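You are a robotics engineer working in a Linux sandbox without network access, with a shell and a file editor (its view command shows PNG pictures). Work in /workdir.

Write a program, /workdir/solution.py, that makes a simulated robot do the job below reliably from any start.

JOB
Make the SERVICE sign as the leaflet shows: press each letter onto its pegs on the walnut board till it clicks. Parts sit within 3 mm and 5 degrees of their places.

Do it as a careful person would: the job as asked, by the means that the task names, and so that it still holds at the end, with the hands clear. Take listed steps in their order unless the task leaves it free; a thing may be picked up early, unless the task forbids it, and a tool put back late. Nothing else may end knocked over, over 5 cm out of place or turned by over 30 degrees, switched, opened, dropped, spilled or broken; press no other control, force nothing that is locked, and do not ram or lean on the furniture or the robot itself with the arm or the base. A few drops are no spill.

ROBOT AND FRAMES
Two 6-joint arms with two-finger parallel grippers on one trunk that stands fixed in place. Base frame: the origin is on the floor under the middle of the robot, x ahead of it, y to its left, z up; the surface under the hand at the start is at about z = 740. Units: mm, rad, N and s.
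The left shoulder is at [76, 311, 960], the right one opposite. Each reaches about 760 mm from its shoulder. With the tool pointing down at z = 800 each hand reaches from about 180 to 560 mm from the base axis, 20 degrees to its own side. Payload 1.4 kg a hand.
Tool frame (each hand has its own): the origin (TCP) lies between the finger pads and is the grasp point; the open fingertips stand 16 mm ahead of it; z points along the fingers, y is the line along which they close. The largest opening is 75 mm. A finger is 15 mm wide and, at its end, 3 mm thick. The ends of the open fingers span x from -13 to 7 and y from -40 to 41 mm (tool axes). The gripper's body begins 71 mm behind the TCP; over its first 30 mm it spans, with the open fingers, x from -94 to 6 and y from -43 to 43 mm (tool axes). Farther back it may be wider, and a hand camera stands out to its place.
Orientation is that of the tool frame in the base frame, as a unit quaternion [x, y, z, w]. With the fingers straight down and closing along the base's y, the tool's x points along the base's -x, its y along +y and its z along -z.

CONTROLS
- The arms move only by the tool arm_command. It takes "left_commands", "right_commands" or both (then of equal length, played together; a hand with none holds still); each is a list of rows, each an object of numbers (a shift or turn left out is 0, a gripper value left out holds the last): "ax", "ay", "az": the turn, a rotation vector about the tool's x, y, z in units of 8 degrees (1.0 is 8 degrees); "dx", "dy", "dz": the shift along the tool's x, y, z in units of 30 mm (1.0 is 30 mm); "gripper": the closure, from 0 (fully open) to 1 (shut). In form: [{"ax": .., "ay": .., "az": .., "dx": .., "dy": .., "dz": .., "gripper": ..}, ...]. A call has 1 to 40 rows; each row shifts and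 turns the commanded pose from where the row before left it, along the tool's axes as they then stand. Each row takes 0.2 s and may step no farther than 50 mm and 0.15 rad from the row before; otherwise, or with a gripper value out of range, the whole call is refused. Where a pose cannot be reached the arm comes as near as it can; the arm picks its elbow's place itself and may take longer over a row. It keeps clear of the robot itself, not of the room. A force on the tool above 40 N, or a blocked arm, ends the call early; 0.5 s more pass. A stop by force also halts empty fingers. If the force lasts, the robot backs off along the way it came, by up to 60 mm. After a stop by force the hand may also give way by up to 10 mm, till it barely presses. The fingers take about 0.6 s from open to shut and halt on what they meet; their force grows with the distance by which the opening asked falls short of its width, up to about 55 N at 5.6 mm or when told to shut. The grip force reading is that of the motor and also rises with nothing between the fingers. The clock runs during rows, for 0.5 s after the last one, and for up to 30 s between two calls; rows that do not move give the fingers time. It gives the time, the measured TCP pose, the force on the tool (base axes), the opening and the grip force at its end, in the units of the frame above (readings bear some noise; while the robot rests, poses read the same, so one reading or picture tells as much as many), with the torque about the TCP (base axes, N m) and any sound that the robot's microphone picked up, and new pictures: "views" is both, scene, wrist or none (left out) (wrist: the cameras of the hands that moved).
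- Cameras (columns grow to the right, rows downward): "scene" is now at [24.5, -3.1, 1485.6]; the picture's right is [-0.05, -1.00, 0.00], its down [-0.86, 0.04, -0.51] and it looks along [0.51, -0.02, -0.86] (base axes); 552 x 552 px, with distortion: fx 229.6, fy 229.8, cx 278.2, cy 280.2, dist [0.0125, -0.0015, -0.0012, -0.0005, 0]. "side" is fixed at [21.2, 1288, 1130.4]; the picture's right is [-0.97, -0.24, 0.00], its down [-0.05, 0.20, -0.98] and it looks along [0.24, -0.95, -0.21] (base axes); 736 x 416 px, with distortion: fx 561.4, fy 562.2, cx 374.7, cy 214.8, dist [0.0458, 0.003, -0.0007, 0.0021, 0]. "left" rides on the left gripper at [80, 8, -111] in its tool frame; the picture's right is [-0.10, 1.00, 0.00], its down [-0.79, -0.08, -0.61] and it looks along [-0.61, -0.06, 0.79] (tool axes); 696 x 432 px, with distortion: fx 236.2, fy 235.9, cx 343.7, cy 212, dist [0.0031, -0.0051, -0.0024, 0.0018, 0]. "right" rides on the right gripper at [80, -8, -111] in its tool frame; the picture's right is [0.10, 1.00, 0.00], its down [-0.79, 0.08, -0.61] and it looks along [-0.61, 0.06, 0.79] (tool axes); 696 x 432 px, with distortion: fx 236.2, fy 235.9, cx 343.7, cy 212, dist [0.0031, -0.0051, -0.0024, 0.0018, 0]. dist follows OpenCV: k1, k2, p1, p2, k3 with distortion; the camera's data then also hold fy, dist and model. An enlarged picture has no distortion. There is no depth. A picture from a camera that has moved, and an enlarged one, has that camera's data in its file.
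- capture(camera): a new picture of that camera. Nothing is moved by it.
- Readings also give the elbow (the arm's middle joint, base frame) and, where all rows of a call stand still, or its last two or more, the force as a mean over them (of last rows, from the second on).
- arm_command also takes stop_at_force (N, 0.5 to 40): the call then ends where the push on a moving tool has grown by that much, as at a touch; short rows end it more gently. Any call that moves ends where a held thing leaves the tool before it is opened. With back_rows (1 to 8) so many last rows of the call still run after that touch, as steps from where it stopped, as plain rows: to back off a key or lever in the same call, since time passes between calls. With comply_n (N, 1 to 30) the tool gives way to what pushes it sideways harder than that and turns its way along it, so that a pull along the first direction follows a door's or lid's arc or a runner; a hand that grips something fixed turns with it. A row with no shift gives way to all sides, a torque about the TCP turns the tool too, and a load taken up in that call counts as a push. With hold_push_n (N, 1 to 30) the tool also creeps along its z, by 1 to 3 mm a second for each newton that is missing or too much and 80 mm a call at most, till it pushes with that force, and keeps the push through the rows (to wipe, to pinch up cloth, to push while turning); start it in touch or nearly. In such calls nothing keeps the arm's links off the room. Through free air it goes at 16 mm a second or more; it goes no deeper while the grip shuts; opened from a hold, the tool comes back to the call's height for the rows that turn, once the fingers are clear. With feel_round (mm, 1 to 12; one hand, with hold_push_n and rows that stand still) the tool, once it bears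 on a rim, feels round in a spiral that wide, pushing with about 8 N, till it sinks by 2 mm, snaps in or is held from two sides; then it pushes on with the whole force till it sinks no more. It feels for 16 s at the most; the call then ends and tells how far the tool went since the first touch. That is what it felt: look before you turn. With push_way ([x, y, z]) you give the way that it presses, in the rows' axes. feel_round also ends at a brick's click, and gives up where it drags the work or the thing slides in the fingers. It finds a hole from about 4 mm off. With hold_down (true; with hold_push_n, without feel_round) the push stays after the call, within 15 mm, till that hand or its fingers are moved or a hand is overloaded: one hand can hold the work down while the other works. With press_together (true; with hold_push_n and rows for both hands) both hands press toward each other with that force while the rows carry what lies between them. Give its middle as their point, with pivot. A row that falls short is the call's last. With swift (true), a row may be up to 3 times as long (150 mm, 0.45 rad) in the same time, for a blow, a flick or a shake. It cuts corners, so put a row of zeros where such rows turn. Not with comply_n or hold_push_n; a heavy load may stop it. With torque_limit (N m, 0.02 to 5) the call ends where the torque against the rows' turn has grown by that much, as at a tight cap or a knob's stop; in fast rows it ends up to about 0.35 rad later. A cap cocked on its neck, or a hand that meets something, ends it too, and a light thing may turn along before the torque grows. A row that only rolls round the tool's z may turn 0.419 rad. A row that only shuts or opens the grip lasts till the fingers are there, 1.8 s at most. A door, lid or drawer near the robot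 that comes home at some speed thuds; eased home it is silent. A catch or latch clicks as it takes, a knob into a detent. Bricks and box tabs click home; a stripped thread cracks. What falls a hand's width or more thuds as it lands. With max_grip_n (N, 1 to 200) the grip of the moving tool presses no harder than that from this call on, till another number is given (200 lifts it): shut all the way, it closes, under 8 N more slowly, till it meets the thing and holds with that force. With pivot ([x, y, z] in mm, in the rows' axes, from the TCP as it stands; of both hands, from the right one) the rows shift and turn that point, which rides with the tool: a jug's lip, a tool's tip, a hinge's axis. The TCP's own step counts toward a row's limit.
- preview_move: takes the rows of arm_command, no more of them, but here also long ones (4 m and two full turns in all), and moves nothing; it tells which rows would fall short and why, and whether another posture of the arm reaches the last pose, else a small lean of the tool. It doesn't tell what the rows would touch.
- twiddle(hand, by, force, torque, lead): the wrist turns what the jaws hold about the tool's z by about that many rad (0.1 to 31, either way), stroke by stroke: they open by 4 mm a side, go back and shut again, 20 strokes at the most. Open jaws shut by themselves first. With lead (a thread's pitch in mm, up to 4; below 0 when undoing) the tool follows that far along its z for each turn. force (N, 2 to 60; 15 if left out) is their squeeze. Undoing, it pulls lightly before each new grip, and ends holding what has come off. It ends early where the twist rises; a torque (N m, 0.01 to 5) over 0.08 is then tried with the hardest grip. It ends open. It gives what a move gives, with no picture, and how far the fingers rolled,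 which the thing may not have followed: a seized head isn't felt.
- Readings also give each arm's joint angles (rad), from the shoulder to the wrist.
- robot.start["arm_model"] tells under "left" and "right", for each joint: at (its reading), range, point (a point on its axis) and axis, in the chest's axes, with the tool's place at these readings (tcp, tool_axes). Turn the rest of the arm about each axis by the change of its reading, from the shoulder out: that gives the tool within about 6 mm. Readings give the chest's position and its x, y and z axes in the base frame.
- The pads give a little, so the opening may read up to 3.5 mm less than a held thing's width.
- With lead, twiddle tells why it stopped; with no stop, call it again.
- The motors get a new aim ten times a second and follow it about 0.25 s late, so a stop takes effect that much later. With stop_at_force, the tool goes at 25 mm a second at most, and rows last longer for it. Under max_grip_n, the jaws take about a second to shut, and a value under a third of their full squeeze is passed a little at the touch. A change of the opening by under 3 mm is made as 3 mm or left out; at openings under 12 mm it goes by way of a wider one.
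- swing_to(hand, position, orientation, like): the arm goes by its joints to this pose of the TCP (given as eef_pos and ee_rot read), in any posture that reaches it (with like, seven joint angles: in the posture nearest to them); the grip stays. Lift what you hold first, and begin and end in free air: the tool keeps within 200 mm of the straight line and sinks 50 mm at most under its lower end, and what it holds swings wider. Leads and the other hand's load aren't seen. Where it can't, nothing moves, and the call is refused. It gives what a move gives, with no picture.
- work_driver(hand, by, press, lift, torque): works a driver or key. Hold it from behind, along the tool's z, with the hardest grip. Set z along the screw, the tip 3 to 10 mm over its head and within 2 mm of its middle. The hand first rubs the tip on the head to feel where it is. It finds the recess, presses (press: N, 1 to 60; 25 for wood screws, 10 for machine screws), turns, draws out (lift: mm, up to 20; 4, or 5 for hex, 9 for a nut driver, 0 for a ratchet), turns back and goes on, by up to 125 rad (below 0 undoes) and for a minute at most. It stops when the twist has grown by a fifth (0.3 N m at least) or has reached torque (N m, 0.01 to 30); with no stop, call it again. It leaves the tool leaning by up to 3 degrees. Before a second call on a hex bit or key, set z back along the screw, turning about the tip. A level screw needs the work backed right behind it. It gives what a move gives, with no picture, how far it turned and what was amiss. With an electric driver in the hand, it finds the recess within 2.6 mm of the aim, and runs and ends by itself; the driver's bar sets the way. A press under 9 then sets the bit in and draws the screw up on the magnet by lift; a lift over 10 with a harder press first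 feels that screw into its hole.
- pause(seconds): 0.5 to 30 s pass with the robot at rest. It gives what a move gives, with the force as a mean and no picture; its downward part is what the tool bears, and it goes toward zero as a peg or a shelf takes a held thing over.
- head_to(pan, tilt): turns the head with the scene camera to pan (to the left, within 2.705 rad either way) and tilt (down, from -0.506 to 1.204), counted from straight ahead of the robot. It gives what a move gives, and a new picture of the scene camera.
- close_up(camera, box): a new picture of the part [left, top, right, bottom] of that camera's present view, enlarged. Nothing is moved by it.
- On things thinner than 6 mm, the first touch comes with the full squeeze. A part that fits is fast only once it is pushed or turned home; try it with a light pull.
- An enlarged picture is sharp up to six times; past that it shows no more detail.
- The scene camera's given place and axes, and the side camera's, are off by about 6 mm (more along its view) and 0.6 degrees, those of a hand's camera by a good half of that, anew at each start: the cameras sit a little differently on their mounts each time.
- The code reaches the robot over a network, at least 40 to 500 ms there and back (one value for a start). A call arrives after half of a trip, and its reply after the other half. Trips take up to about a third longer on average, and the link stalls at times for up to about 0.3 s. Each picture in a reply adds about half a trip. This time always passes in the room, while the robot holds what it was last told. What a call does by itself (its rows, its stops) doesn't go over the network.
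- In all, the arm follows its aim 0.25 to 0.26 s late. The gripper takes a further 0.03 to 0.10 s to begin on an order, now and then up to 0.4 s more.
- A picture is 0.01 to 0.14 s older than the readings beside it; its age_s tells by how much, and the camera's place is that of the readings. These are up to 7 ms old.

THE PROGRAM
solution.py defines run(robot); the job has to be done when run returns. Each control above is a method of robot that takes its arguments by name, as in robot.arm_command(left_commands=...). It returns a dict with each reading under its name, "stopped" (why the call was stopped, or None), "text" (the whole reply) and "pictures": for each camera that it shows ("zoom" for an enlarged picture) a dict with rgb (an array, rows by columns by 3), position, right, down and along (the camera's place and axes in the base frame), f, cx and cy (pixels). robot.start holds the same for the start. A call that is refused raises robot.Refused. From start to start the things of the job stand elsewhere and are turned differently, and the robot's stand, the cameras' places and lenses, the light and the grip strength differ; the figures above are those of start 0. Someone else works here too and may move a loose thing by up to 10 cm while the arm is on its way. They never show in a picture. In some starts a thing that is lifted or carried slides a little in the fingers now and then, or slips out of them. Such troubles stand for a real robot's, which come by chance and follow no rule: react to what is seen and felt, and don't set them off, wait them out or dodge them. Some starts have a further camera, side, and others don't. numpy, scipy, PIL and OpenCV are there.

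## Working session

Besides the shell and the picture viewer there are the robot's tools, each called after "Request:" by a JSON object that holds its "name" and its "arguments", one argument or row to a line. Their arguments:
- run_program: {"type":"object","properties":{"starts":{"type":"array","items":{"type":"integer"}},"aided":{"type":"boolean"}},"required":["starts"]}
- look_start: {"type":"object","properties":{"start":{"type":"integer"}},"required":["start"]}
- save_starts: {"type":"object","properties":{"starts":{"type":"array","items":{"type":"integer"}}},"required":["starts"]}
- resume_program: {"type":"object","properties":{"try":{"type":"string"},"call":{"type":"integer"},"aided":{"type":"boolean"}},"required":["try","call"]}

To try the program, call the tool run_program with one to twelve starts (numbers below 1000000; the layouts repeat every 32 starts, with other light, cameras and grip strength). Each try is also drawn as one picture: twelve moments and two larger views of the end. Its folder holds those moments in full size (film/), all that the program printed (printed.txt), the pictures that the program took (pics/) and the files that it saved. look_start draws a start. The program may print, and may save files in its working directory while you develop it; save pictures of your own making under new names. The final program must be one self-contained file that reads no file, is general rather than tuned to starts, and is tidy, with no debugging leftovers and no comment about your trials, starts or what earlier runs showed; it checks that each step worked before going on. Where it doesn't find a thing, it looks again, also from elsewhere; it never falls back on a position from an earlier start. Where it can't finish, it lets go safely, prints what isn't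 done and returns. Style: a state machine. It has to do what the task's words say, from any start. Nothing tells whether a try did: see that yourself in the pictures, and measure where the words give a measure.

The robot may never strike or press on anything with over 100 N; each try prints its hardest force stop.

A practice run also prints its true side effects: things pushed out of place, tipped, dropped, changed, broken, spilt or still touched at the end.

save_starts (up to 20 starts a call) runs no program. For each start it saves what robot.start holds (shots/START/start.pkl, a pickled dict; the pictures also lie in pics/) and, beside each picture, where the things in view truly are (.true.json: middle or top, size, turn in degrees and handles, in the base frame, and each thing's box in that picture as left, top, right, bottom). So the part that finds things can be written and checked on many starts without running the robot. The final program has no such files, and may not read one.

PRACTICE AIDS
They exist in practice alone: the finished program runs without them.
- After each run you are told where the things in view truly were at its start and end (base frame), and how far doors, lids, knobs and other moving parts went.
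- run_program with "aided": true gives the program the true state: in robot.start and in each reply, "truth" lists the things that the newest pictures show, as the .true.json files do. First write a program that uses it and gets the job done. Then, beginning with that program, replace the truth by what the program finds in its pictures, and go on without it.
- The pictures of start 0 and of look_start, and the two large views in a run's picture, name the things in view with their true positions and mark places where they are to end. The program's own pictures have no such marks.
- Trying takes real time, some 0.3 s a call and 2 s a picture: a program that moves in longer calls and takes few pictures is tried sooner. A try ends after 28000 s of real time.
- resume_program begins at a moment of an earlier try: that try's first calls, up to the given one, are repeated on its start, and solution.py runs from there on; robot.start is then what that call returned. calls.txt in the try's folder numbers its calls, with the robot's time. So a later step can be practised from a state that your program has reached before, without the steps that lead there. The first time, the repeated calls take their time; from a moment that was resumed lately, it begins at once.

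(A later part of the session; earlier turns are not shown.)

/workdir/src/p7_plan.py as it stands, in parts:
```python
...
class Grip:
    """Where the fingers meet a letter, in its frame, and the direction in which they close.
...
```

View /workdir/view/a.png

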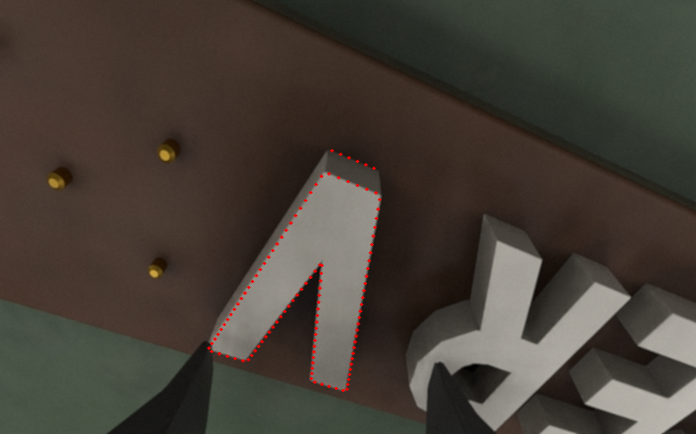

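```bash
cd /workdir; cat > dev/show.sh <<'E'
#!/bin/sh
# run first last
awk -v a=$2 -v b=$3 '{n=substr($1,2)+0} n>=a&&n<=b' /workdir/runs/$1/notes.txt | grep -v "${4:-travel}" | sed 's/Grip(//; s/ \+/ /g; s/ [0-9]*s\]/]/' | cut -c1-170
E
chmod +x dev/show.sh; dev/show.sh 023_start1 272 297; echo; dev/show.sh 023_start1 322 341; echo;  dev/show.sh 023_start2 352 371
```

```text
[273] letter V 0.94 0.96 [ 0.66 0.22 -0.76 0.09 -0.04 -0.51]
[273] board 0.79 [ 0.54 0.64 0.5 0.06 -0.07 -0.23]
[273] INSPECT V [-0.04 -0.96 0.93 -0.65 0.1 -0.14] True
[273] PLAN lying I [ 295.59 -116.78 754. ] 2.62 right x=0, y=0, degrees=90, width=72, style='tight', gap=9.0) False 20 None
[275] letter I 0.82 0.91 [-13.6 0.27 9.88 0.11 -14.2 0.28]
[275] letter lying I 0.93 0.98 [ 2.59 1.91 -3.02 0.3 -0.42 0.49]
[275] holes [ 81.76 84.07 115.68 116.32 114.97 116.36]
[278] letter I 0.58 0.74 [-4.57 1.86 -3.07 -0.67 0.36 0.26]
[278] letter lying I 0.86 0.94 [-2.62 7.49 9.64 0.18 -2.98 0.31]
[285] sink [ 0.62 1.9 15.61] [ 0.2 -0.9 0.3]
[286] sink [ 0.29 0.98 13.2 ] [-0.1 -0.7 0.6]
[287] sink [ 0.55 0.58 10.61] [-0.9 -0.3 0.6]
[288] sink [-0.4 -0.34 8.18] [-0.5 0. 0. ]
[289] sink [-0.59 -0.8 5.32] [-1.1 -0.5 -0.4]
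[290] sink [ 0.87 -0.7 4.95] [-0.2 1.5 1.7]
[291] sink [ 0.99 -0.9 4.44] [-0.3 0.6 4.1]
[292] sink [ 1.1 -0.78 4.36] [-1.4 0.7 3.9]
[293] shut 0.0 28.6 [ 3.88 -0.7 -3.29 0.19 0.6 -0.04]
[295] !! grasp: the fingers did not close on the lying I

[322] sink [ 0.79 -0.19 1.86] [-1. 0.4 4.9]
[324] PLAN lying I [370.81 239.8 754. ] 2.61 left x=0, y=0, degrees=90, width=72, style='tight', gap=9.0) False 20 None
[326] letter I 0.8 0.91 [-11.92 -3.01 12.92 0.04 -14.5 -0.66]
[326] letter lying I 0.93 0.99 [ 5.73 0.69 -2.2 0.23 -1.05 -0.56]
[326] holes [54.74 54.11 79.37 78.08 77.93 80.09]
[330] letter I 0.58 0.75 [-2.64 -1.94 -3.37 0.29 0.1 0.52]
[330] letter lying I 0.84 0.92 [-5.82 -0.55 6.08 -0.17 0.05 0.45]
[334] sink [ 1.34 0.35 15.5 ] [-0.9 0.7 0.2]
[335] sink [ 0.53 0.48 13.81] [ 0.3 -0.2 1.5]
[336] sink [-0.4 0.44 10.01] [-1.1 0.3 -0.2]
[337] sink [ 1.19 -0.34 8.48] [0.6 0.1 0.1]
[338] sink [ 0.99 -0.33 8.08] [ 0.9 -0.5 1.3]
[339] sink [ 0.63 -1.32 8.08] [0.5 0. 2.7]
[340] sink [ 0.62 -0.32 7.9 ] [ 0.5 -0.4 2.6]
[340] !! grasp: the fingers do not get down beside the lying I

[352] sink [-0.15 1. 11.14] [-1.6 -0.9 0.6]
[353] sink [-1.11 -1.22 8.22] [-0.9 -0.8 0. ]
[354] sink [-0.13 0.43 5.38] [-0.7 0.3 0.6]
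[355] sink [1.05 0.44 3.47] [-0.4 0.1 -0.4]
[356] sink [ 2.27 -0.07 2.86] [-1.2 -0.9 1.9]
[357] sink [2.42 0.97 2.71] [-0.2 0.7 2.8]
[359] PLAN lying I [402.5 361.01 754. ] 2.61 left x=0, y=0, degrees=90, width=72, style='tight', gap=9.0) False 20 None
[361] letter I 0.81 0.9 [-15.26 0.43 12.91 -0.26 -13.91 -0.53]
[361] letter lying I 0.93 0.99 [ 2.4 3.13 -3.39 -0.26 -0.79 -0.6 ]
[361] holes [55.39 54.74 72.8 71.06 71.37 74.78]
[364] letter I 0.94 0.95 [-5.99 12.89 36.01 0.1 2.23 0.05]
[364] letter lying I 0.79 0.95 [-1.7 -0.13 0.04 0.27 -0.03 0.11]
[367] sink [ 0.3 0.01 13.88] [ 0.7 0.1 -0.1]
[368] sink [ 0.46 -0.46 13.45] [1. 1. 2.2]
[369] sink [ 0.46 -0.47 13.14] [0.3 0.5 2. ]
[370] sink [ 0.51 -0.67 12.95] [1.2 0.9 3.9]
[370] !! grasp: the fingers do not get down beside the lying I
```

```bash
cd /workdir && wc -l src/*.py dev/*.py && cat dev/build.sh && cat src/p1*.py src/p2*.py
```

```text
   108 src/p1_geom.py
   128 src/p2_parts.py
    48 src/p3_kin.py
   144 src/p4_view.py
   294 src/p5_find.py
   217 src/p6_arm.py
   268 src/p7_plan.py
   455 src/p8_job.py
    41 dev/base.py
    80 dev/board_ba.py
    34 dev/board_ba2.py
    19 dev/feas.py
    67 dev/finger_fit.py
    12 dev/gn.py
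    27 dev/h2.py
    18 dev/jlog.py
    33 dev/kin.py
    17 dev/lib.py
    18 dev/mont.py
    14 dev/offline.py
    33 dev/probe.py
    22 dev/probe2.py
    33 dev/reshape.py
    17 dev/reshape2.py
     8 dev/reshape3.py
    42 dev/shape_ba.py
    54 dev/shape_ba2.py
    12 dev/shapes0.py
     9 dev/stiff.py
    18 dev/summ.py
    12 dev/sysid.py
    53 dev/t_log.py
    20 dev/t_survey.py
    32 dev/t_x1.py
    74 dev/t_x2.py
    22 dev/t_x3.py
    22 dev/t_x4.py
    28 dev/t_x5.py
    27 dev/test_plan.py
    13 dev/test_survey.py
    56 dev/vis0.py
  2649 total
#!/bin/sh
cd /workdir; cat src/p*.py "$@" > solution.py; python3 -m py_compile solution.py && wc -l solution.py
"""Make the SERVICE sign: press the seven letters onto their pegs, from left to right.

The head camera maps the table. Each letter is then measured with a hand camera, gripped, carried
over its pegs, lined up with the board in one picture, pressed home and inspected. A letter that
no arm can take straight to its place is set down in between; one that lies on its side is
turned over first. Lengths are in mm and angles in rad, unless they pass through radians().
"""
from collections import Counter
from dataclasses import dataclass, replace
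from itertools import islice

import cv2
import numpy as np
from numpy import radians
from scipy.ndimage import gaussian_filter1d
from scipy.spatial.transform import Rotation

TABLE_Z = 740.0
DOWN = np.diag([-1.0, 1.0, -1.0])
SIDES = {'left': 1, 'right': -1}


class Setback(Exception):
    """A step did not work out as it should."""


# ---------------------------------------------------------------- rigid motions

def pose(rotation=np.eye(3), position=(0, 0, 0)):
    rotation, position = np.asarray(rotation), np.asarray(position)
    out = np.zeros(np.broadcast_shapes(rotation.shape[:-2], position.shape[:-1]) + (4, 4))
    out[..., :3, :3], out[..., :3, 3], out[..., 3, 3] = rotation, position, 1
    return out


def shift(x=0, y=0, z=0):
    return pose(position=(x, y, z))


def raised(frame, height):
    return shift(z=height) @ frame


def about(axis, angle):
    """Rotation matrices about the x, y or z axis (0, 1, 2)."""
    i, j = (axis + 1) % 3, (axis + 2) % 3
    out = np.zeros(np.shape(angle) + (3, 3))
    out[..., axis, axis] = 1
    out[..., i, i] = out[..., j, j] = np.cos(angle)
    out[..., j, i], out[..., i, j] = np.sin(angle), -np.sin(angle)
    return out


def turn(vector):
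    return cv2.Rodrigues(np.asarray(vector, float))[0]


def turn_vector(rotation):
    return Rotation.from_matrix(rotation).as_rotvec()


def inverse(frame):
    back = np.swapaxes(frame[..., :3, :3], -1, -2)
    return pose(back, -(back @ frame[..., :3, 3:])[..., 0])


def apply(frame, points):
    return points @ np.swapaxes(frame[..., :3, :3], -1, -2) + frame[..., None, :3, 3]


def nudge(frame, step):
    """The frame moved by a shift and a turn, both in its own axes."""
    return frame @ pose(turn(step[3:]), step[:3])


def offset(frame, other):
    """The step for which nudge(frame, step) is the other frame."""
    between = inverse(frame) @ other
    return np.r_[between[:3, 3], turn_vector(between[:3, :3])]


def distance(frame, other):
    step = offset(frame, other)
    return np.linalg.norm(step[:3]), np.linalg.norm(step[3:])


def yaw_of(frame):
    return np.arctan2(frame[1, 0] - frame[0, 1], frame[0, 0] + frame[1, 1])


def tilt_of(frame):
    return np.arccos(np.clip(frame[2, 2], -1, 1))


def level(frame, height):
    return pose(about(2, yaw_of(frame)), (frame[0, 3], frame[1, 3], height))


def unit(vectors):
    return vectors / np.maximum(np.linalg.norm(vectors, axis=-1, keepdims=True), 1e-9)


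def lattice(xs, ys):
    """Points of the plane z = 0, in rows of equal y."""
    x, y = np.meshgrid(xs, ys)
    return np.stack([x, y, np.zeros_like(x)], -1)


# ---------------------------------------------------------------- the parts

def arc(centre, radii, first, last, facets):
    angles = radians(np.linspace(first, last, facets + 1))
    return np.c_[np.cos(angles), np.sin(angles)] * radii + centre


def stroke(middle, width=14):
    """Outline of a pen stroke along a middle line."""
    steps = unit(np.diff(middle, axis=0))
    along = unit(np.vstack([steps[0], steps[:-1] + steps[1:], steps[-1]]))
    side = np.c_[along[:, 1], -along[:, 0]] * width / 2
    return np.vstack([middle + side, (middle - side)[::-1]])


def edge_samples(ring, spacing):
    """Points, tangents and outward normals along an anticlockwise ring."""
    points, tangents = [], []
    ring = np.c_[ring, np.zeros(len(ring))]
    for a, b in zip(ring, np.roll(ring, -1, 0)):
        length = np.linalg.norm(b - a)
        count = max(1, int(length / spacing))
        points.append(a + np.outer((np.arange(count) + 0.5) / count, b - a))
        tangents.append(np.tile((b - a) / length, (count, 1)))
    points, tangents = np.vstack(points), np.vstack(tangents)
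    return points, tangents, np.cross(tangents, (0, 0, 1))


BRIGHT, WALNUT, BRASS, DARK = range(4)


@dataclass
class Edges:
    """Points on a thing's edges; across each, one picture channel falls from inside to outside."""
    points: np.ndarray
    tangents: np.ndarray
    normals: np.ndarray
    channels: np.ndarray

    @staticmethod
    def of(points, tangents, normals, channel):
        return Edges(points, tangents, normals, np.full(len(points), channel))

    @staticmethod
    def join(parts):
        return Edges(*(np.concatenate(field) for field in zip(*(vars(p).values() for p in parts))))

    def __getitem__(self, keep):
        return Edges(*(field[keep] for field in vars(self).values()))

    def moved(self, frame):
        back = frame[:3, :3].T
        return Edges(apply(frame, self.points), self.tangents @ back, self.normals @ back, self.channels)


class Shape:
    """A letter as a prism. Its frame is in the middle of its face, x along the text, z out of the face."""
    CELL, HALF = 0.25, 64

    def __init__(self, rings, thickness=19.0):
        rings = [np.array(ring, float) for ring in rings]
        self.thickness = thickness
        self.half = np.r_[np.abs(rings[0]).max(0), thickness / 2]
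        self.rim = Edges.join([Edges.of(*edge_samples(ring, 2.5), BRIGHT) for ring in rings])
        self.corners = (np.array(list(np.ndindex(2, 2, 2))) * 2 - (1, 1, 2)) * self.half
        self.mask = np.zeros((int(2 * self.HALF / self.CELL) + 1,) * 2, np.uint8)
        cv2.fillPoly(self.mask, [np.int32((ring + self.HALF) / self.CELL * 16) for ring in rings], 1, shift=4)

    def covers(self, points):
        cell = np.clip(np.rint((points[..., :2] + self.HALF) / self.CELL).astype(int), 0, len(self.mask) - 1)
        return self.mask[cell[..., 1], cell[..., 0]] > 0

    def hides(self, points, eye):
        """Whether the prism stands between these points and the eye, all in its frame."""
        heights = np.linspace(-self.thickness + 1, 0, 8)[:, None]
        share = (heights - points[:, 2]) / np.maximum(eye[2] - points[:, 2], 1e-3)
        passes = points + share[..., None] * (eye - points)
        return (self.covers(passes) & (share > 0) & (share < 1)).any(0)

    def edges(self, eye):
        """The rim of the face, and the foot of those walls that the eye sees."""
        foot = self.rim.moved(shift(z=-self.thickness))
        foot = foot[(unit(eye - foot.points) * foot.normals).sum(1) > 0.12]
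        return Edges.join([self.rim, foot[~self.hides(foot.points + 0.4 * foot.normals, eye)]])


S_HALF = arc((0, 14.5), (17, 14.5), 20, 270, 14)
C_HALF = arc((0, 12), (17.5, 17), 15, 180, 8)
SHAPES = {
    'S': Shape([stroke(np.vstack([S_HALF, -S_HALF[-2::-1]]))]),
    'E': Shape([[(-22, -36), (22, -36), (22, -22), (-8, -22), (-8, -7), (18, -7), (18, 7), (-8, 7), (-8, 22),
                 (22, 22), (22, 36), (-22, 36)]]),
    'R': Shape([[(-24.5, -36), (-10.5, -36), (-10.5, -10), (-3.7, -10), (9, -36), (24.5, -36), (10.9, -8),
                 (20, 1.5), (22.9, 13), (20, 24.5), (12, 33), (1.5, 36), (-24.5, 36)],
                [(-10.5, 4), (-10.5, 22), *arc((-0.3, 13), (8.7, 9), 90, -90, 6)]]),
    'V': Shape([[(-8, -36), (8, -36), (27, 36), (12.5, 36), (0, -12), (-12.5, 36), (-27, 36)]]),
    'I': Shape([[(-7, -36), (7, -36), (7, 36), (-7, 36)]]),
    'C': Shape([stroke(np.vstack([C_HALF, C_HALF[::-1] * (1, -1)]))]),
    'F': Shape([[(-22, -36), (-8, -36), (-8, -7), (18, -7), (18, 7), (-8, 7), (-8, 22), (22, 22), (22, 36),
                 (-22, 36)]]),
    'L': Shape([[(-21, -36), (21, -36), (21, -22), (-7, -22), (-7, 36), (-21, 36)]]),
    'lying I': Shape([[(-9.5, -36), (9.5, -36), (9.5, 36), (-9.5, 36)]], 14.0),
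}
SYMMETRIC = ('S', 'I')  # these look and fit the same after half a turn

# The board's frame is in the middle of its top, x along the text. Each place: letter, its middle, its pegs.
BOARD_HALF = np.array([234.7, 59.75, 10.35])
BOARD_Z = TABLE_Z + 2 * BOARD_HALF[2]
SEAT_HEIGHT = 20.3  # of the face of a letter that is home; one that only rests on its pegs is CATCH higher
CATCH = 1.2
PLACES = [
    ('S', -177.3, [(-177.3, 29), (-177.3, -29)]),
    ('E', -114.2, [(-129.2, 29), (-102.2, -29)]),
    ('R', -50.75, [(-68.25, 27), (-68.25, -26)]),
    ('V', 17.55, [(0.3, 26), (34.8, 26)]),
    ('I', 68.5, [(68.5, 20), (68.5, -20)]),
    ('C', 117.0, [(99.5, 0), (117.0, -29)]),
    ('E', 179.15, [(164.15, 29), (191.15, -29)]),
]
PEG_HEIGHT = 8.0
PEG_RINGS = np.array([(2.4, 6.15), (1.7, 7.4)])  # radius and height at the foot and the top of a peg's cap
BOARD_BOXES = [((0, 0, -BOARD_HALF[2]), BOARD_HALF),  # middles and half sizes: the board, its clamps, its pegs
               *(((end * (BOARD_HALF[0] + 12), 0, 0), (24, 22, 9)) for end in (-1, 1)),
               *(((x, y, 0), (2.4, 2.4, PEG_HEIGHT)) for place in PLACES for x, y in place[2])]
LEAFLET_HALF, LEAFLET_LEAN = np.array([30.0, 215.0, 155.0]), radians(30)
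STAND = (shift(42, 0, 826), np.array([127.0, 444.0, 35.0]))  # the robot's own base plate
```

```bash
cd /workdir && cat src/p3*.py src/p4*.py
```

```text
# ---------------------------------------------------------------- arm geometry

class Kinematics:
    """Six joints: base yaw, shoulder, elbow, wrist pitch, wrist yaw and roll. All calls take arrays of poses."""

    def __init__(self, start, side):
        model = start['arm_model'][side]
        points = np.array(model['point']) + start['chest position']
        at, ranges, mirror = np.array(model['at']), np.array(model['range']), -SIDES[side]
        self.base = np.r_[points[0, :2], points[1, 2]]
        self.shoulder = np.linalg.norm(points[1] - self.base)
        upper, fore = points[3] - points[1], points[4] - points[3]
        self.upper, self.fore = np.linalg.norm(upper), np.linalg.norm(fore)
        self.crook = at[3] - np.arccos(upper @ fore / self.upper / self.fore)
        axis = unit(np.array(model['axis'][5]))
        wrist = points[5] + axis * ((points[4] - points[5]) @ axis)
        self.link = np.linalg.norm(wrist - points[4])
        self.tool = np.array(model['tool_axes']) @ (np.array(model['tcp']) + start['chest position'] - wrist)
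        self.limits = np.sort([mirror * ranges[0], ranges[1], ranges[3], ranges[4], ranges[5] - np.pi / 2, ranges[6]])

    def chain(self, q):
        """Elbow, wrist pitch joint, and the frame of the link after it."""
        swing = about(2, q[..., 0])
        link = swing @ about(1, q[..., 1:4].sum(-1))
        elbow = self.base + self.shoulder * swing[..., 0] + self.upper * (swing @ about(1, q[..., 1]))[..., 2]
        joint = elbow + self.fore * (swing @ about(1, q[..., 1] + q[..., 2] - self.crook))[..., 2]
        return elbow, joint, pose(link, joint + self.link * link[..., 2])

    def forward(self, q):
        return self.chain(q)[2] @ pose(about(0, q[..., 4]) @ about(2, q[..., 5])) @ shift(*self.tool)

    def joints(self, tool):
        """Joint angles for tool poses, and how far the wrist stays inside the arm's full stretch."""
        wrist = tool[..., :3, 3] - tool[..., :3, :3] @ self.tool - self.base
        yaw = np.arctan2(wrist[..., 1], wrist[..., 0])
        local = about(2, -yaw) @ tool[..., :3, :3]
        pitch = np.arctan2(local[..., 0, 2], local[..., 2, 2]) % (2 * np.pi)
        out = np.hypot(wrist[..., 0], wrist[..., 1]) - self.shoulder - self.link * np.sin(pitch)
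        up = wrist[..., 2] - self.link * np.cos(pitch)
        span = np.hypot(out, up)
        bend = np.arccos(np.clip((span ** 2 - self.upper ** 2 - self.fore ** 2) / (2 * self.upper * self.fore), -1, 1))
        shoulder = np.arctan2(out, up) - np.arctan2(self.fore * np.sin(bend), self.upper + self.fore * np.cos(bend))
        elbow = bend + self.crook
        q = np.stack([yaw, shoulder, elbow, pitch - shoulder - elbow, -np.arcsin(np.clip(local[..., 1, 2], -1, 1)),
                      np.arctan2(local[..., 1, 0], local[..., 1, 1])], -1)
        return q, self.upper + self.fore - span


# ---------------------------------------------------------------- measuring in pictures

class View:
    """One picture with its camera."""

    def __init__(self, picture):
        self.rgb = np.asarray(picture['rgb'], np.float32)
        self.size = np.array(self.rgb.shape[1::-1])
        self.focal = np.array([picture['f'], picture.get('fy', picture['f'])])
        self.centre = np.array([picture['cx'], picture['cy']])
        self.lens = picture.get('dist', np.zeros(5))
        axes = np.array([picture['right'], picture['down'], picture['along']]).T
        self.pose = pose(Rotation.from_matrix(axes).as_matrix(), picture['position'])
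        red, green, blue = cv2.GaussianBlur(self.rgb, (0, 0), 0.6).transpose(2, 0, 1)
        grey = self.rgb @ np.float32([0.5, 0.35, 0.15])
        self.channels = np.dstack([0.2 * np.sqrt(grey + 4), 2 * np.log((red + 6) / (green + 6)),
                                   (green - 1.2 * blue) / 60, -np.log(grey + 20)])
        self.hidden = np.zeros(grey.shape, np.float32)

    def pixels(self, points):
        """Pixels of points that are given in the camera's frame."""
        x, y = np.moveaxis(points[..., :2] / np.maximum(points[..., 2:], 1), -1, 0)
        k1, k2, p1, p2, k3 = self.lens
        r = np.minimum(x * x + y * y, 4)
        gain = 1 + r * (k1 + r * (k2 + r * k3))
        bent = [x * gain + 2 * p1 * x * y + p2 * (r + 2 * x * x), y * gain + p1 * (r + 2 * y * y) + 2 * p2 * x * y]
        return np.stack(bent, -1) * self.focal + self.centre

    def margin(self, pixels):
        return np.minimum(pixels, self.size - 1 - pixels).min(-1)

    def sample(self, image, pixels):
        flat = np.float32(pixels).reshape(len(pixels), -1, 2)
        values = cv2.remap(image, flat, None, cv2.INTER_LINEAR, borderMode=cv2.BORDER_REPLICATE)
        return values.reshape(pixels.shape[:-1] + image.shape[2:])

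    def hide(self, corners):
        """Ignore from now on what lies behind this convex body, given in the camera's frame."""
        hull = cv2.convexHull(np.int32(self.pixels(corners)))
        cv2.fillConvexPoly(self.hidden, hull, 1)
        cv2.polylines(self.hidden, [hull], True, 1, 7)

    def shows(self, pixels):
        return (self.margin(pixels) > 4) & (self.sample(self.hidden, pixels) < 0.5)

    def box(self, points, border):
        """The part of the picture that holds these points, for a close-up; None if they are out of view."""
        pixels = self.pixels(points)
        low, high = np.maximum(pixels.min(0) - border, 0), np.minimum(pixels.max(0) + border, self.size)
        return [int(v) for v in (*low, *high)] if (high - low).min() > 20 else None

    def project(self, frame, edges):
        """Pixels of the edge points of a thing at this frame, and their outward directions in the picture."""
        pixels = self.pixels(apply(frame, edges.points))
        along = unit(self.pixels(apply(frame, edges.points + 0.2 * edges.tangents)) - pixels)
        across = along[:, ::-1] * (1, -1)
        outward = self.pixels(apply(frame, edges.points + 0.2 * edges.normals)) - pixels
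        return pixels, across * np.sign((outward * across).sum(1, keepdims=True))

    def profiles(self, edges, pixels, across, steps):
        """Each edge's own channel at these steps across it."""
        values = self.sample(self.channels, pixels[..., None, :] + across[..., None, :] * steps[:, None])
        return values[np.arange(len(values)), ..., edges.channels]

    def seek(self, frame, edges, reach):
        """For each edge point: how many pixels outward the edge lies, and how strong it is (0 if not seen)."""
        pixels, across = self.project(frame, edges)
        along = across[:, ::-1] * (1, -1)
        steps = np.arange(-np.ceil(reach) - 3, np.ceil(reach) + 3.1, 0.5)
        profile = np.mean([self.profiles(edges, pixels + k * along, across, steps) for k in (-1.2, 0, 1.2)], 0)
        fall = -2 * gaussian_filter1d(profile, 1.6, axis=1, order=1)
        rows = np.arange(len(fall))
        peak = 6 + np.argmax((fall * (1 - 0.3 * (steps / (reach + 1)) ** 2))[:, 6:-6], 1)
        before, top, after = (fall[rows, peak + k] for k in (-1, 0, 1))
        found = steps[peak] + 0.25 * np.clip((before - after) / np.minimum(before - 2 * top + after, -1e-9), -2, 2)
        sound = (np.abs(found) < reach + 0.5) & (top > 0.015)
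        return pixels, across, found, top * sound


@dataclass
class Fit:
    frame: np.ndarray
    information: np.ndarray
    share: float


def slide(view, frame, edges, steps, blur, count=1):
    """Of these small steps of the thing, those few that put most of its edges on edges in the picture."""
    edges = edges[view.shows(view.pixels(apply(frame, edges.points)))]
    if len(edges.points) < 12:
        return [frame]
    edges = edges[::1 + len(edges.points) // 150]
    pivot = shift(*edges.points.mean(0))
    frames = frame @ pivot @ pose(Rotation.from_rotvec(steps[:, 3:]).as_matrix(), steps[:, :3]) @ inverse(pivot)
    width = blur * view.focal[0] / np.maximum(apply(frame, edges.points)[:, 2], 50)
    across = view.project(frame, edges)[1] * np.maximum(width, 1)[:, None]
    scores = []
    for some in np.array_split(frames, 1 + len(frames) // 4000):
        pixels = view.pixels(apply(some, edges.points)).swapaxes(0, 1)
        sides = view.profiles(edges, pixels, across[:, None], np.array([-1.0, 1.0]))
        scores.extend((np.clip(sides[..., 0] - sides[..., 1], -0.25, 0.5) * view.shows(pixels)).mean(0))
    scores, best = np.array(scores), []
    for _ in range(count):
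        best.append(scores.argmax())
        scores[np.linalg.norm((steps - steps[best[-1]]) * (1, 1, 1, 30, 30, 30), axis=1) < 2 * blur] = -1
    return frames[best]


def grid_steps(x=None, y=None, z=None, roll=None, pitch=None, yaw=None):
    """All combinations of steps; each range is given as (largest, spacing)."""
    axes = [np.arange(-r[0], r[0] + r[1] / 2, r[1]) if r else [0.0] for r in (x, y, z, roll, pitch, yaw)]
    return np.stack(np.meshgrid(*axes), -1).reshape(-1, 6)


def fit(view, frame, model, spread, reach=3.0, expected=None):
    """Refine the frame of a thing in the camera's frame by its edges.

    model gives the edges that show from an eye point; spread is how far the frame may plausibly be
    from the expected one, along and about its own axes; reach is how far off its edges may be, in mm.
    """
    expected = frame if expected is None else expected
    prior = np.diag(np.asarray(spread, float) ** -2)
    probes = np.diag([0.01] * 3 + [1e-4] * 3)
    information, share = np.zeros((6, 6)), 0.0
    for narrowing in (1, 0.6, 0.3, 0, 0):
        edges = model(inverse(frame)[:3, 3])
        edges = edges[view.shows(view.pixels(apply(frame, edges.points)))]
        if len(edges.points) < 12:
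            return Fit(frame, np.zeros((6, 6)), 0.0)
        span = max(1.5, narrowing * reach * view.focal[0] / np.median(apply(frame, edges.points)[:, 2]))
        pixels, across, found, strength = view.seek(frame, edges, span)
        slopes = np.stack([((view.pixels(apply(nudge(frame, p), edges.points)) - pixels) * across).sum(1) / p.sum()
                           for p in probes], 1)
        trust = np.minimum(strength / 0.08, 1) ** 2 / 0.35 ** 2
        pull, step = offset(frame, expected), np.zeros(6)
        for tolerance in np.linspace(1, 0.2, 6) * span:
            weights = trust / (1 + ((found - slopes @ step) / tolerance) ** 2) ** 2
            information = slopes.T @ (slopes * weights[:, None])
            step = np.linalg.solve(information + prior, slopes.T @ (weights * found) + prior @ pull)
        frame = nudge(frame, step)
        share = np.mean((strength > 0) & (np.abs(found - slopes @ step) < 0.7))
    return Fit(frame, information, share)
```

```bash
cd /workdir && cat src/p5*.py
```

```text
# ---------------------------------------------------------------- finding things

AREA = (150, -720), (1000, 720)  # corners of the part of the room that is mapped


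def seat(index):
    """Frame of a letter that is home, in the board's frame."""
    return shift(PLACES[index][1], 0, SEAT_HEIGHT)


def peg_edges(pegs, eye):
    """Points on the outlines of the pegs' bright caps as seen from the eye."""
    feet = np.c_[pegs, np.zeros(len(pegs))]
    ray = unit(feet + (0, 0, PEG_HEIGHT) - eye)[:, None]
    side = unit(np.cross(ray, (0, 0, 1)))
    angles = radians(np.arange(15, 360, 30))[:, None]
    normals = np.cos(angles) * side + np.sin(angles) * np.cross(side, ray)
    rings = unit(normals * (1, 1, 0))[:, :, None] * PEG_RINGS[:, :1] + PEG_RINGS[:, 1:] * (0, 0, 1)
    outermost = (rings * normals[:, :, None]).sum(-1).argmax(-1)
    points = np.take_along_axis(rings, outermost[..., None, None], 2)[:, :, 0] + feet[:, None]
    return Edges.of(*(part.reshape(-1, 3) for part in (points, np.cross(normals, ray), normals)), BRASS)


def board_model(count):
    """The edges of the board, its bare pegs and its first so many letters."""
    x, y = BOARD_HALF[:2]
    points, tangents, normals = edge_samples(np.array([(-x, -y), (x, -y), (x, y), (-x, y)]), 4.0)
    rim = Edges.of(points, tangents, normals, WALNUT)[np.abs(points[:, 1]) > 28]
    filled, pegs = range(count), np.array([peg for place in PLACES[count:] for peg in place[2]])

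    def model(eye):
        facing = (unit(eye - rim.points) * rim.normals).sum(1)
        wall = rim[facing > 0.15]
        parts = [rim[facing < -0.02], Edges.of(wall.points, wall.tangents, wall.normals, BRIGHT)]
        edges = Edges.join(parts + [peg_edges(pegs, eye)] if len(pegs) else parts)
        for i in filled:
            back, shape = inverse(seat(i)), SHAPES[PLACES[i][0]]
            edges = edges[~shape.hides(apply(back, edges.points), apply(back, eye[None])[0])]
        return Edges.join([edges] + [SHAPES[PLACES[i][0]].rim.moved(seat(i)) for i in filled])
    return model


class Chart:
    """Pictures laid flat on a level plane: rows run along the base's y, columns along its x."""
    CELL = 2.0

    def __init__(self, views, low, high, height):
        self.low, self.height, self.views = np.array(low, float), height, views
        self.points = lattice(*(np.arange(a, b, self.CELL) for a, b in zip(low, high))) + (0, 0, height)
        self.channels = np.zeros(self.points.shape[:2] + (4,), np.float32)
        self.source = np.zeros(self.points.shape[:2], int)
        best = np.zeros(self.points.shape[:2])
        for index, view in enumerate(views):
            local = apply(inverse(view.pose), self.points)
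            pixels = view.pixels(local)
            quality = np.minimum(view.margin(pixels), 60) * view.focal[0] * (local[..., 2] > 20) * view.shows(pixels)
            better = quality > best
            self.channels[better] = view.sample(view.channels, pixels)[better]
            self.source[better], best[better] = index, quality[better]
        self.seen = best > 0

    def cell(self, point):
        """Row and column of a point."""
        index = np.rint((np.asarray(point)[..., :2] - self.low) / self.CELL).astype(int)
        return tuple(np.moveaxis(np.clip(index[..., ::-1], 0, np.array(self.seen.shape) - 1), -1, 0))

    def patches(self, mask):
        """The base-frame points of each connected patch of a mask, largest first."""
        count, labels, stats, _ = cv2.connectedComponentsWithStats(np.uint8(mask & self.seen))
        order = 1 + np.argsort(-stats[1:, cv2.CC_STAT_AREA])
        return [self.points[labels == i][:, :2] for i in order[:8]]

    def strokes(self):
        """How much each cell stands out as part of something bright and narrow, from 0 to 1."""
        light = -self.channels[..., DARK]
        light = np.where(self.seen, light, np.median(light[self.seen]))
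        ground = cv2.morphologyEx(cv2.medianBlur(light, 5), cv2.MORPH_OPEN, disc(22 / self.CELL))
        return np.clip((light - cv2.blur(ground, (15, 15)) - 0.25) / 0.7, 0, 1) * self.seen


def disc(radius):
    return cv2.getStructuringElement(cv2.MORPH_ELLIPSE, (2 * int(radius) + 1,) * 2)


def standardised(rows):
    return unit(rows - rows.mean(-1, keepdims=True))


class Stencils:
    """Every shape at every turn, to be laid over a chart."""
    HALF, PLAY = 25, 10

    def __init__(self):
        steps = np.arange(-self.HALF, self.HALF + 1) * Chart.CELL
        grid = lattice(steps, steps)
        self.inside = np.linalg.norm(grid, axis=-1) <= steps[-1]
        self.points = grid[self.inside]
        self.kinds, self.yaws = list(SHAPES), radians(np.arange(0, 360, 6))
        turned = grid @ about(2, self.yaws)[:, None]
        masks = [[cv2.GaussianBlur(np.float32(m), (0, 0), 0.8)[self.inside] for m in SHAPES[kind].covers(turned)]
                 for kind in self.kinds]
        self.masks = standardised(np.array(masks))

    def match(self, strokes, row, column):
        """Near this cell, the best (score, kind, yaw, row, column) of each kind, best first."""
        size = self.HALF + self.PLAY
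        patch = cv2.getRectSubPix(strokes, (2 * size + 1,) * 2, (float(column), float(row)))
        windows = np.lib.stride_tricks.sliding_window_view(patch, self.inside.shape)[..., self.inside]
        scores = self.masks @ standardised(windows.reshape(-1, len(self.points))).T
        found = []
        for kind, table in zip(self.kinds, scores):
            yaw, i, j = np.unravel_index(table.argmax(), (len(self.yaws),) + windows.shape[:2])
            found.append((table.max(), kind, self.yaws[yaw], row + i - self.PLAY, column + j - self.PLAY))
        return sorted(found, reverse=True)

    def likeness(self, view, frame, kind):
        """Correlation of the picture with the shape's face at this frame in the camera's frame."""
        pixels = view.pixels(apply(frame, self.points))
        shown = view.shows(pixels)
        light = view.sample(view.channels, pixels)[shown, BRIGHT]
        face = SHAPES[kind].covers(self.points)[shown]
        if face.sum() < 40:
            return 0.0
        top = np.median(light[face])
        return standardised(np.clip(light, 0.75 * top, top)) @ standardised(face * 1.0)


STENCILS = Stencils()


@dataclass(eq=False)
class Letter:
    kind: str
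    frame: np.ndarray
    face_down: bool = False

    @property
    def shape(self):
        return SHAPES[self.kind]

    @property
    def name(self):
        return self.kind[-1]

    @property
    def turned(self):
        return self.face_down or self.kind == 'lying I'

    @property
    def middle(self):
        return self.frame[:3, 3]

    @property
    def box(self):
        return self.frame @ shift(z=-self.shape.half[2]), self.shape.half


def find_letters(chart, spread):
    """The letters that a chart shows, in the base frame; spread is how far off their height and tilt may be."""
    strokes = np.float32(chart.strokes())
    density = cv2.GaussianBlur(strokes, (0, 0), 16 / chart.CELL)
    peaks = (density == cv2.dilate(density, disc(8))) & (density > 0.08)
    found = []
    for row, column in np.argwhere(peaks):
        guesses = STENCILS.match(strokes, row, column)
        for score, kind, yaw, i, j in guesses[:3]:
            if score < max(0.62, guesses[0][0] - 0.12):
                break
            cell = chart.cell(chart.low + chart.CELL * np.array([j, i]))
            view, point = chart.views[chart.source[cell]], chart.points[cell]
            ray = point - view.pose[:3, 3]
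            point = point + ray / ray[2] * (SHAPES[kind].thickness - 19)
            guess = inverse(view.pose) @ pose(about(2, yaw), point)
            result = fit(view, guess, SHAPES[kind].edges, spread, 4.0)
            likeness = STENCILS.likeness(view, result.frame, kind)
            if result.share > 0.6 and likeness > 0.7:
                found.append((likeness + 0.3 * result.share, Letter(kind, view.pose @ result.frame)))
    letters = []
    for score, letter in sorted(found, key=lambda pair: -pair[0]):
        if all(np.linalg.norm((letter.middle - other.middle)[:2]) > 32 for other in letters):
            letters.append(letter)
    return letters


def find_board(chart):
    """Rough frame of the board: the reddish oblong of its size. None if there is none."""
    redness = cv2.medianBlur(chart.channels[..., WALNUT].copy(), 5)
    mask = np.uint8(redness > np.median(redness[chart.seen]) + 0.45)
    mask = cv2.morphologyEx(cv2.morphologyEx(mask, cv2.MORPH_CLOSE, disc(6)), cv2.MORPH_OPEN, disc(14))
    for patch in chart.patches(mask > 0):
        middle, sizes, angle = cv2.minAreaRect(np.float32(patch))
        if abs(max(sizes) - 2 * BOARD_HALF[0]) < 80 and abs(min(sizes) - 2 * BOARD_HALF[1]) < 40:
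            yaw = radians(angle + 90 * (sizes[1] > sizes[0])) % np.pi - np.pi
            return pose(about(2, yaw), (*middle, BOARD_Z))
    return None


def find_leaflet(chart):
    """The box round the leaflet, which leans back from its foot on the table. None if there is none."""
    light = -chart.channels[..., DARK]
    mask = np.uint8(light > np.median(light[chart.seen]) + 0.4)
    mask = cv2.morphologyEx(cv2.morphologyEx(mask, cv2.MORPH_CLOSE, disc(1)), cv2.MORPH_OPEN, disc(2))
    for patch in chart.patches(mask > 0):
        columns = np.unique(patch[:, 1])
        foot = np.array([(patch[patch[:, 1] == y, 0].min(), y) for y in columns])
        best = np.zeros(len(foot), bool)
        for slope in np.linspace(-0.6, 0.6, 121):
            depth = foot[:, 0] - slope * foot[:, 1]
            on_line = np.abs(depth - np.sort(depth)[len(depth) // 3]) < 4
            best = on_line if on_line.sum() > best.sum() else best
        if best.sum() > 100 and abs(np.ptp(foot[best, 1]) - 2 * LEAFLET_HALF[1]) < 110:
            slope, depth = np.polyfit(foot[best, 1], foot[best, 0], 1)
            y = (foot[best, 1].min() + foot[best, 1].max()) / 2
            frame = pose(about(2, -np.arctan(slope)) @ about(1, LEAFLET_LEAN), (depth + slope * y, y, TABLE_Z))
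            if np.ptp(patch[:, 0]) > 60 and frame[0, 3] > 450:
                return frame @ shift(LEAFLET_HALF[0] - 6, 0, LEAFLET_HALF[2]), LEAFLET_HALF + (0, 15, 10)
    return None


def find_spots(chart, letters):
    """Points of the table's plane that have only bare table top, or one of these letters, around them."""
    colour = cv2.blur(chart.channels, (3, 3))
    middle = np.abs(chart.points[..., 1]) < 400
    usual = np.median(colour[middle & chart.seen], 0)
    alike = (np.abs(colour - usual)[..., [WALNUT, DARK]] < (0.2, 0.5)).all(-1) & chart.seen
    bare = cv2.morphologyEx(np.uint8(alike), cv2.MORPH_CLOSE, disc(2))
    for letter in letters:
        cv2.circle(bare, [int(v) for v in chart.cell(letter.middle)[::-1]], int(66 / chart.CELL), 1, -1)
    grid = lattice(np.arange(250, 660, 30.0), np.arange(-570, 571, 30.0)).reshape(-1, 3)
    return grid[cv2.distanceTransform(bare, cv2.DIST_L2, 5)[chart.cell(grid)] * chart.CELL > 60]


def shows_holes(view, frame, x, z):
    """Whether the I at this frame in the camera's frame shows its two dark holes along the line (x, z)."""
    spots = np.array([[(x, y + along, z) for along in (-1, 0, 1)] for y in (-20, 20, -30, -10, 10, 30)])
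    light = view.sample(view.rgb, view.pixels(apply(frame, spots))).mean((1, 2))
    note('holes', light)
    return light[:2].mean() < 0.8 * light[2:].mean()


def track_letter(view, frame, shape, steps, spread):
    """Fit of a letter that should be near this frame in the camera's frame."""
    guesses = slide(view, frame, shape.edges(inverse(frame)[:3, 3]), steps, 2.0, 6)
    return max((fit(view, guess, shape.edges, spread, 3.0, frame) for guess in guesses), key=lambda one: one.share)


def track_board(view, frame, count, slack):
    """Fit of the board that should be within slack (mm) of this frame in the camera's frame."""
    model, spread = board_model(count), np.r_[[slack] * 3, [slack / 300] * 3]
    edges = model(inverse(frame)[:3, 3])
    steps = grid_steps((slack, slack / 6), (slack, slack / 8), (slack / 2, slack / 2), yaw=(slack / 160, slack / 1000))
    guess = slide(view, frame, edges, steps, 1.5 + slack / 8)[0]
    if slack > 10:
        guess = fit(view, guess, lambda eye: edges[edges.channels != BRASS], spread, slack / 3).frame
        guess = slide(view, guess, edges, grid_steps((slack, 1.0), (4, 2)), 1.5)[0]
    return fit(view, guess, model, spread, 3.0)


def measure_board(views):
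    """The board's frame from the head camera's pictures, and the error of that camera's pose that it reveals."""
    rough = find_board(Chart(views, *AREA, BOARD_Z))
    if rough is None:
        raise Setback('the board is not seen')
    view = views[2]
    result = track_board(view, inverse(view.pose) @ rough, 0, 24)
    note('head board', result.share)
    if result.share < 0.5:
        raise Setback('the board is not seen clearly')
    upright = view.pose.copy()
    upright[:3, :3] = level(view.pose @ result.frame, 0)[:3, :3] @ result.frame[:3, :3].T
    ray = (upright @ result.frame)[:3, 3] - upright[:3, 3]
    upright[:3, 3] += ray * (BOARD_Z - upright[2, 3] - ray[2]) / ray[2]
    return level(upright @ result.frame, BOARD_Z), inverse(view.pose) @ upright


def find_again(view, letter, slack):
    """The kind and the fit of a letter that should lie within slack (mm) of its frame; None if it does not."""
    flat = grid_steps((slack, 2), (slack, 2), (slack / 3, slack / 3), yaw=(0.15, 0.05)), 0.04
    tilted = grid_steps((slack, 3), (slack, 3), (12, 6), (0.36, 0.18), (0.36, 0.18), (0.12, 0.12)), 0.2
    found = []
    for steps, tilt in (flat, tilted):
        for kind in (kind for kind in SHAPES if kind[-1] == letter.name):
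            guess = inverse(view.pose) @ letter.frame @ shift(z=SHAPES[kind].thickness - letter.shape.thickness)
            result = track_letter(view, guess, SHAPES[kind], steps, (20, 20, slack / 3, tilt, tilt, 0.3))
            likeness = STENCILS.likeness(view, result.frame, kind)
            note('letter', kind, round(result.share, 2), round(likeness, 2), offset(guess, result.frame) * DEG)
            if result.share > 0.62 and likeness > 0.6 and abs(offset(guess, result.frame)[2]) < 24:
                found.append((result.share + likeness, kind, result))
        found.sort(key=lambda one: -one[0])
        if found and found[0][0] > 1.6:
            break
    return found[0][1:] if found else None
```

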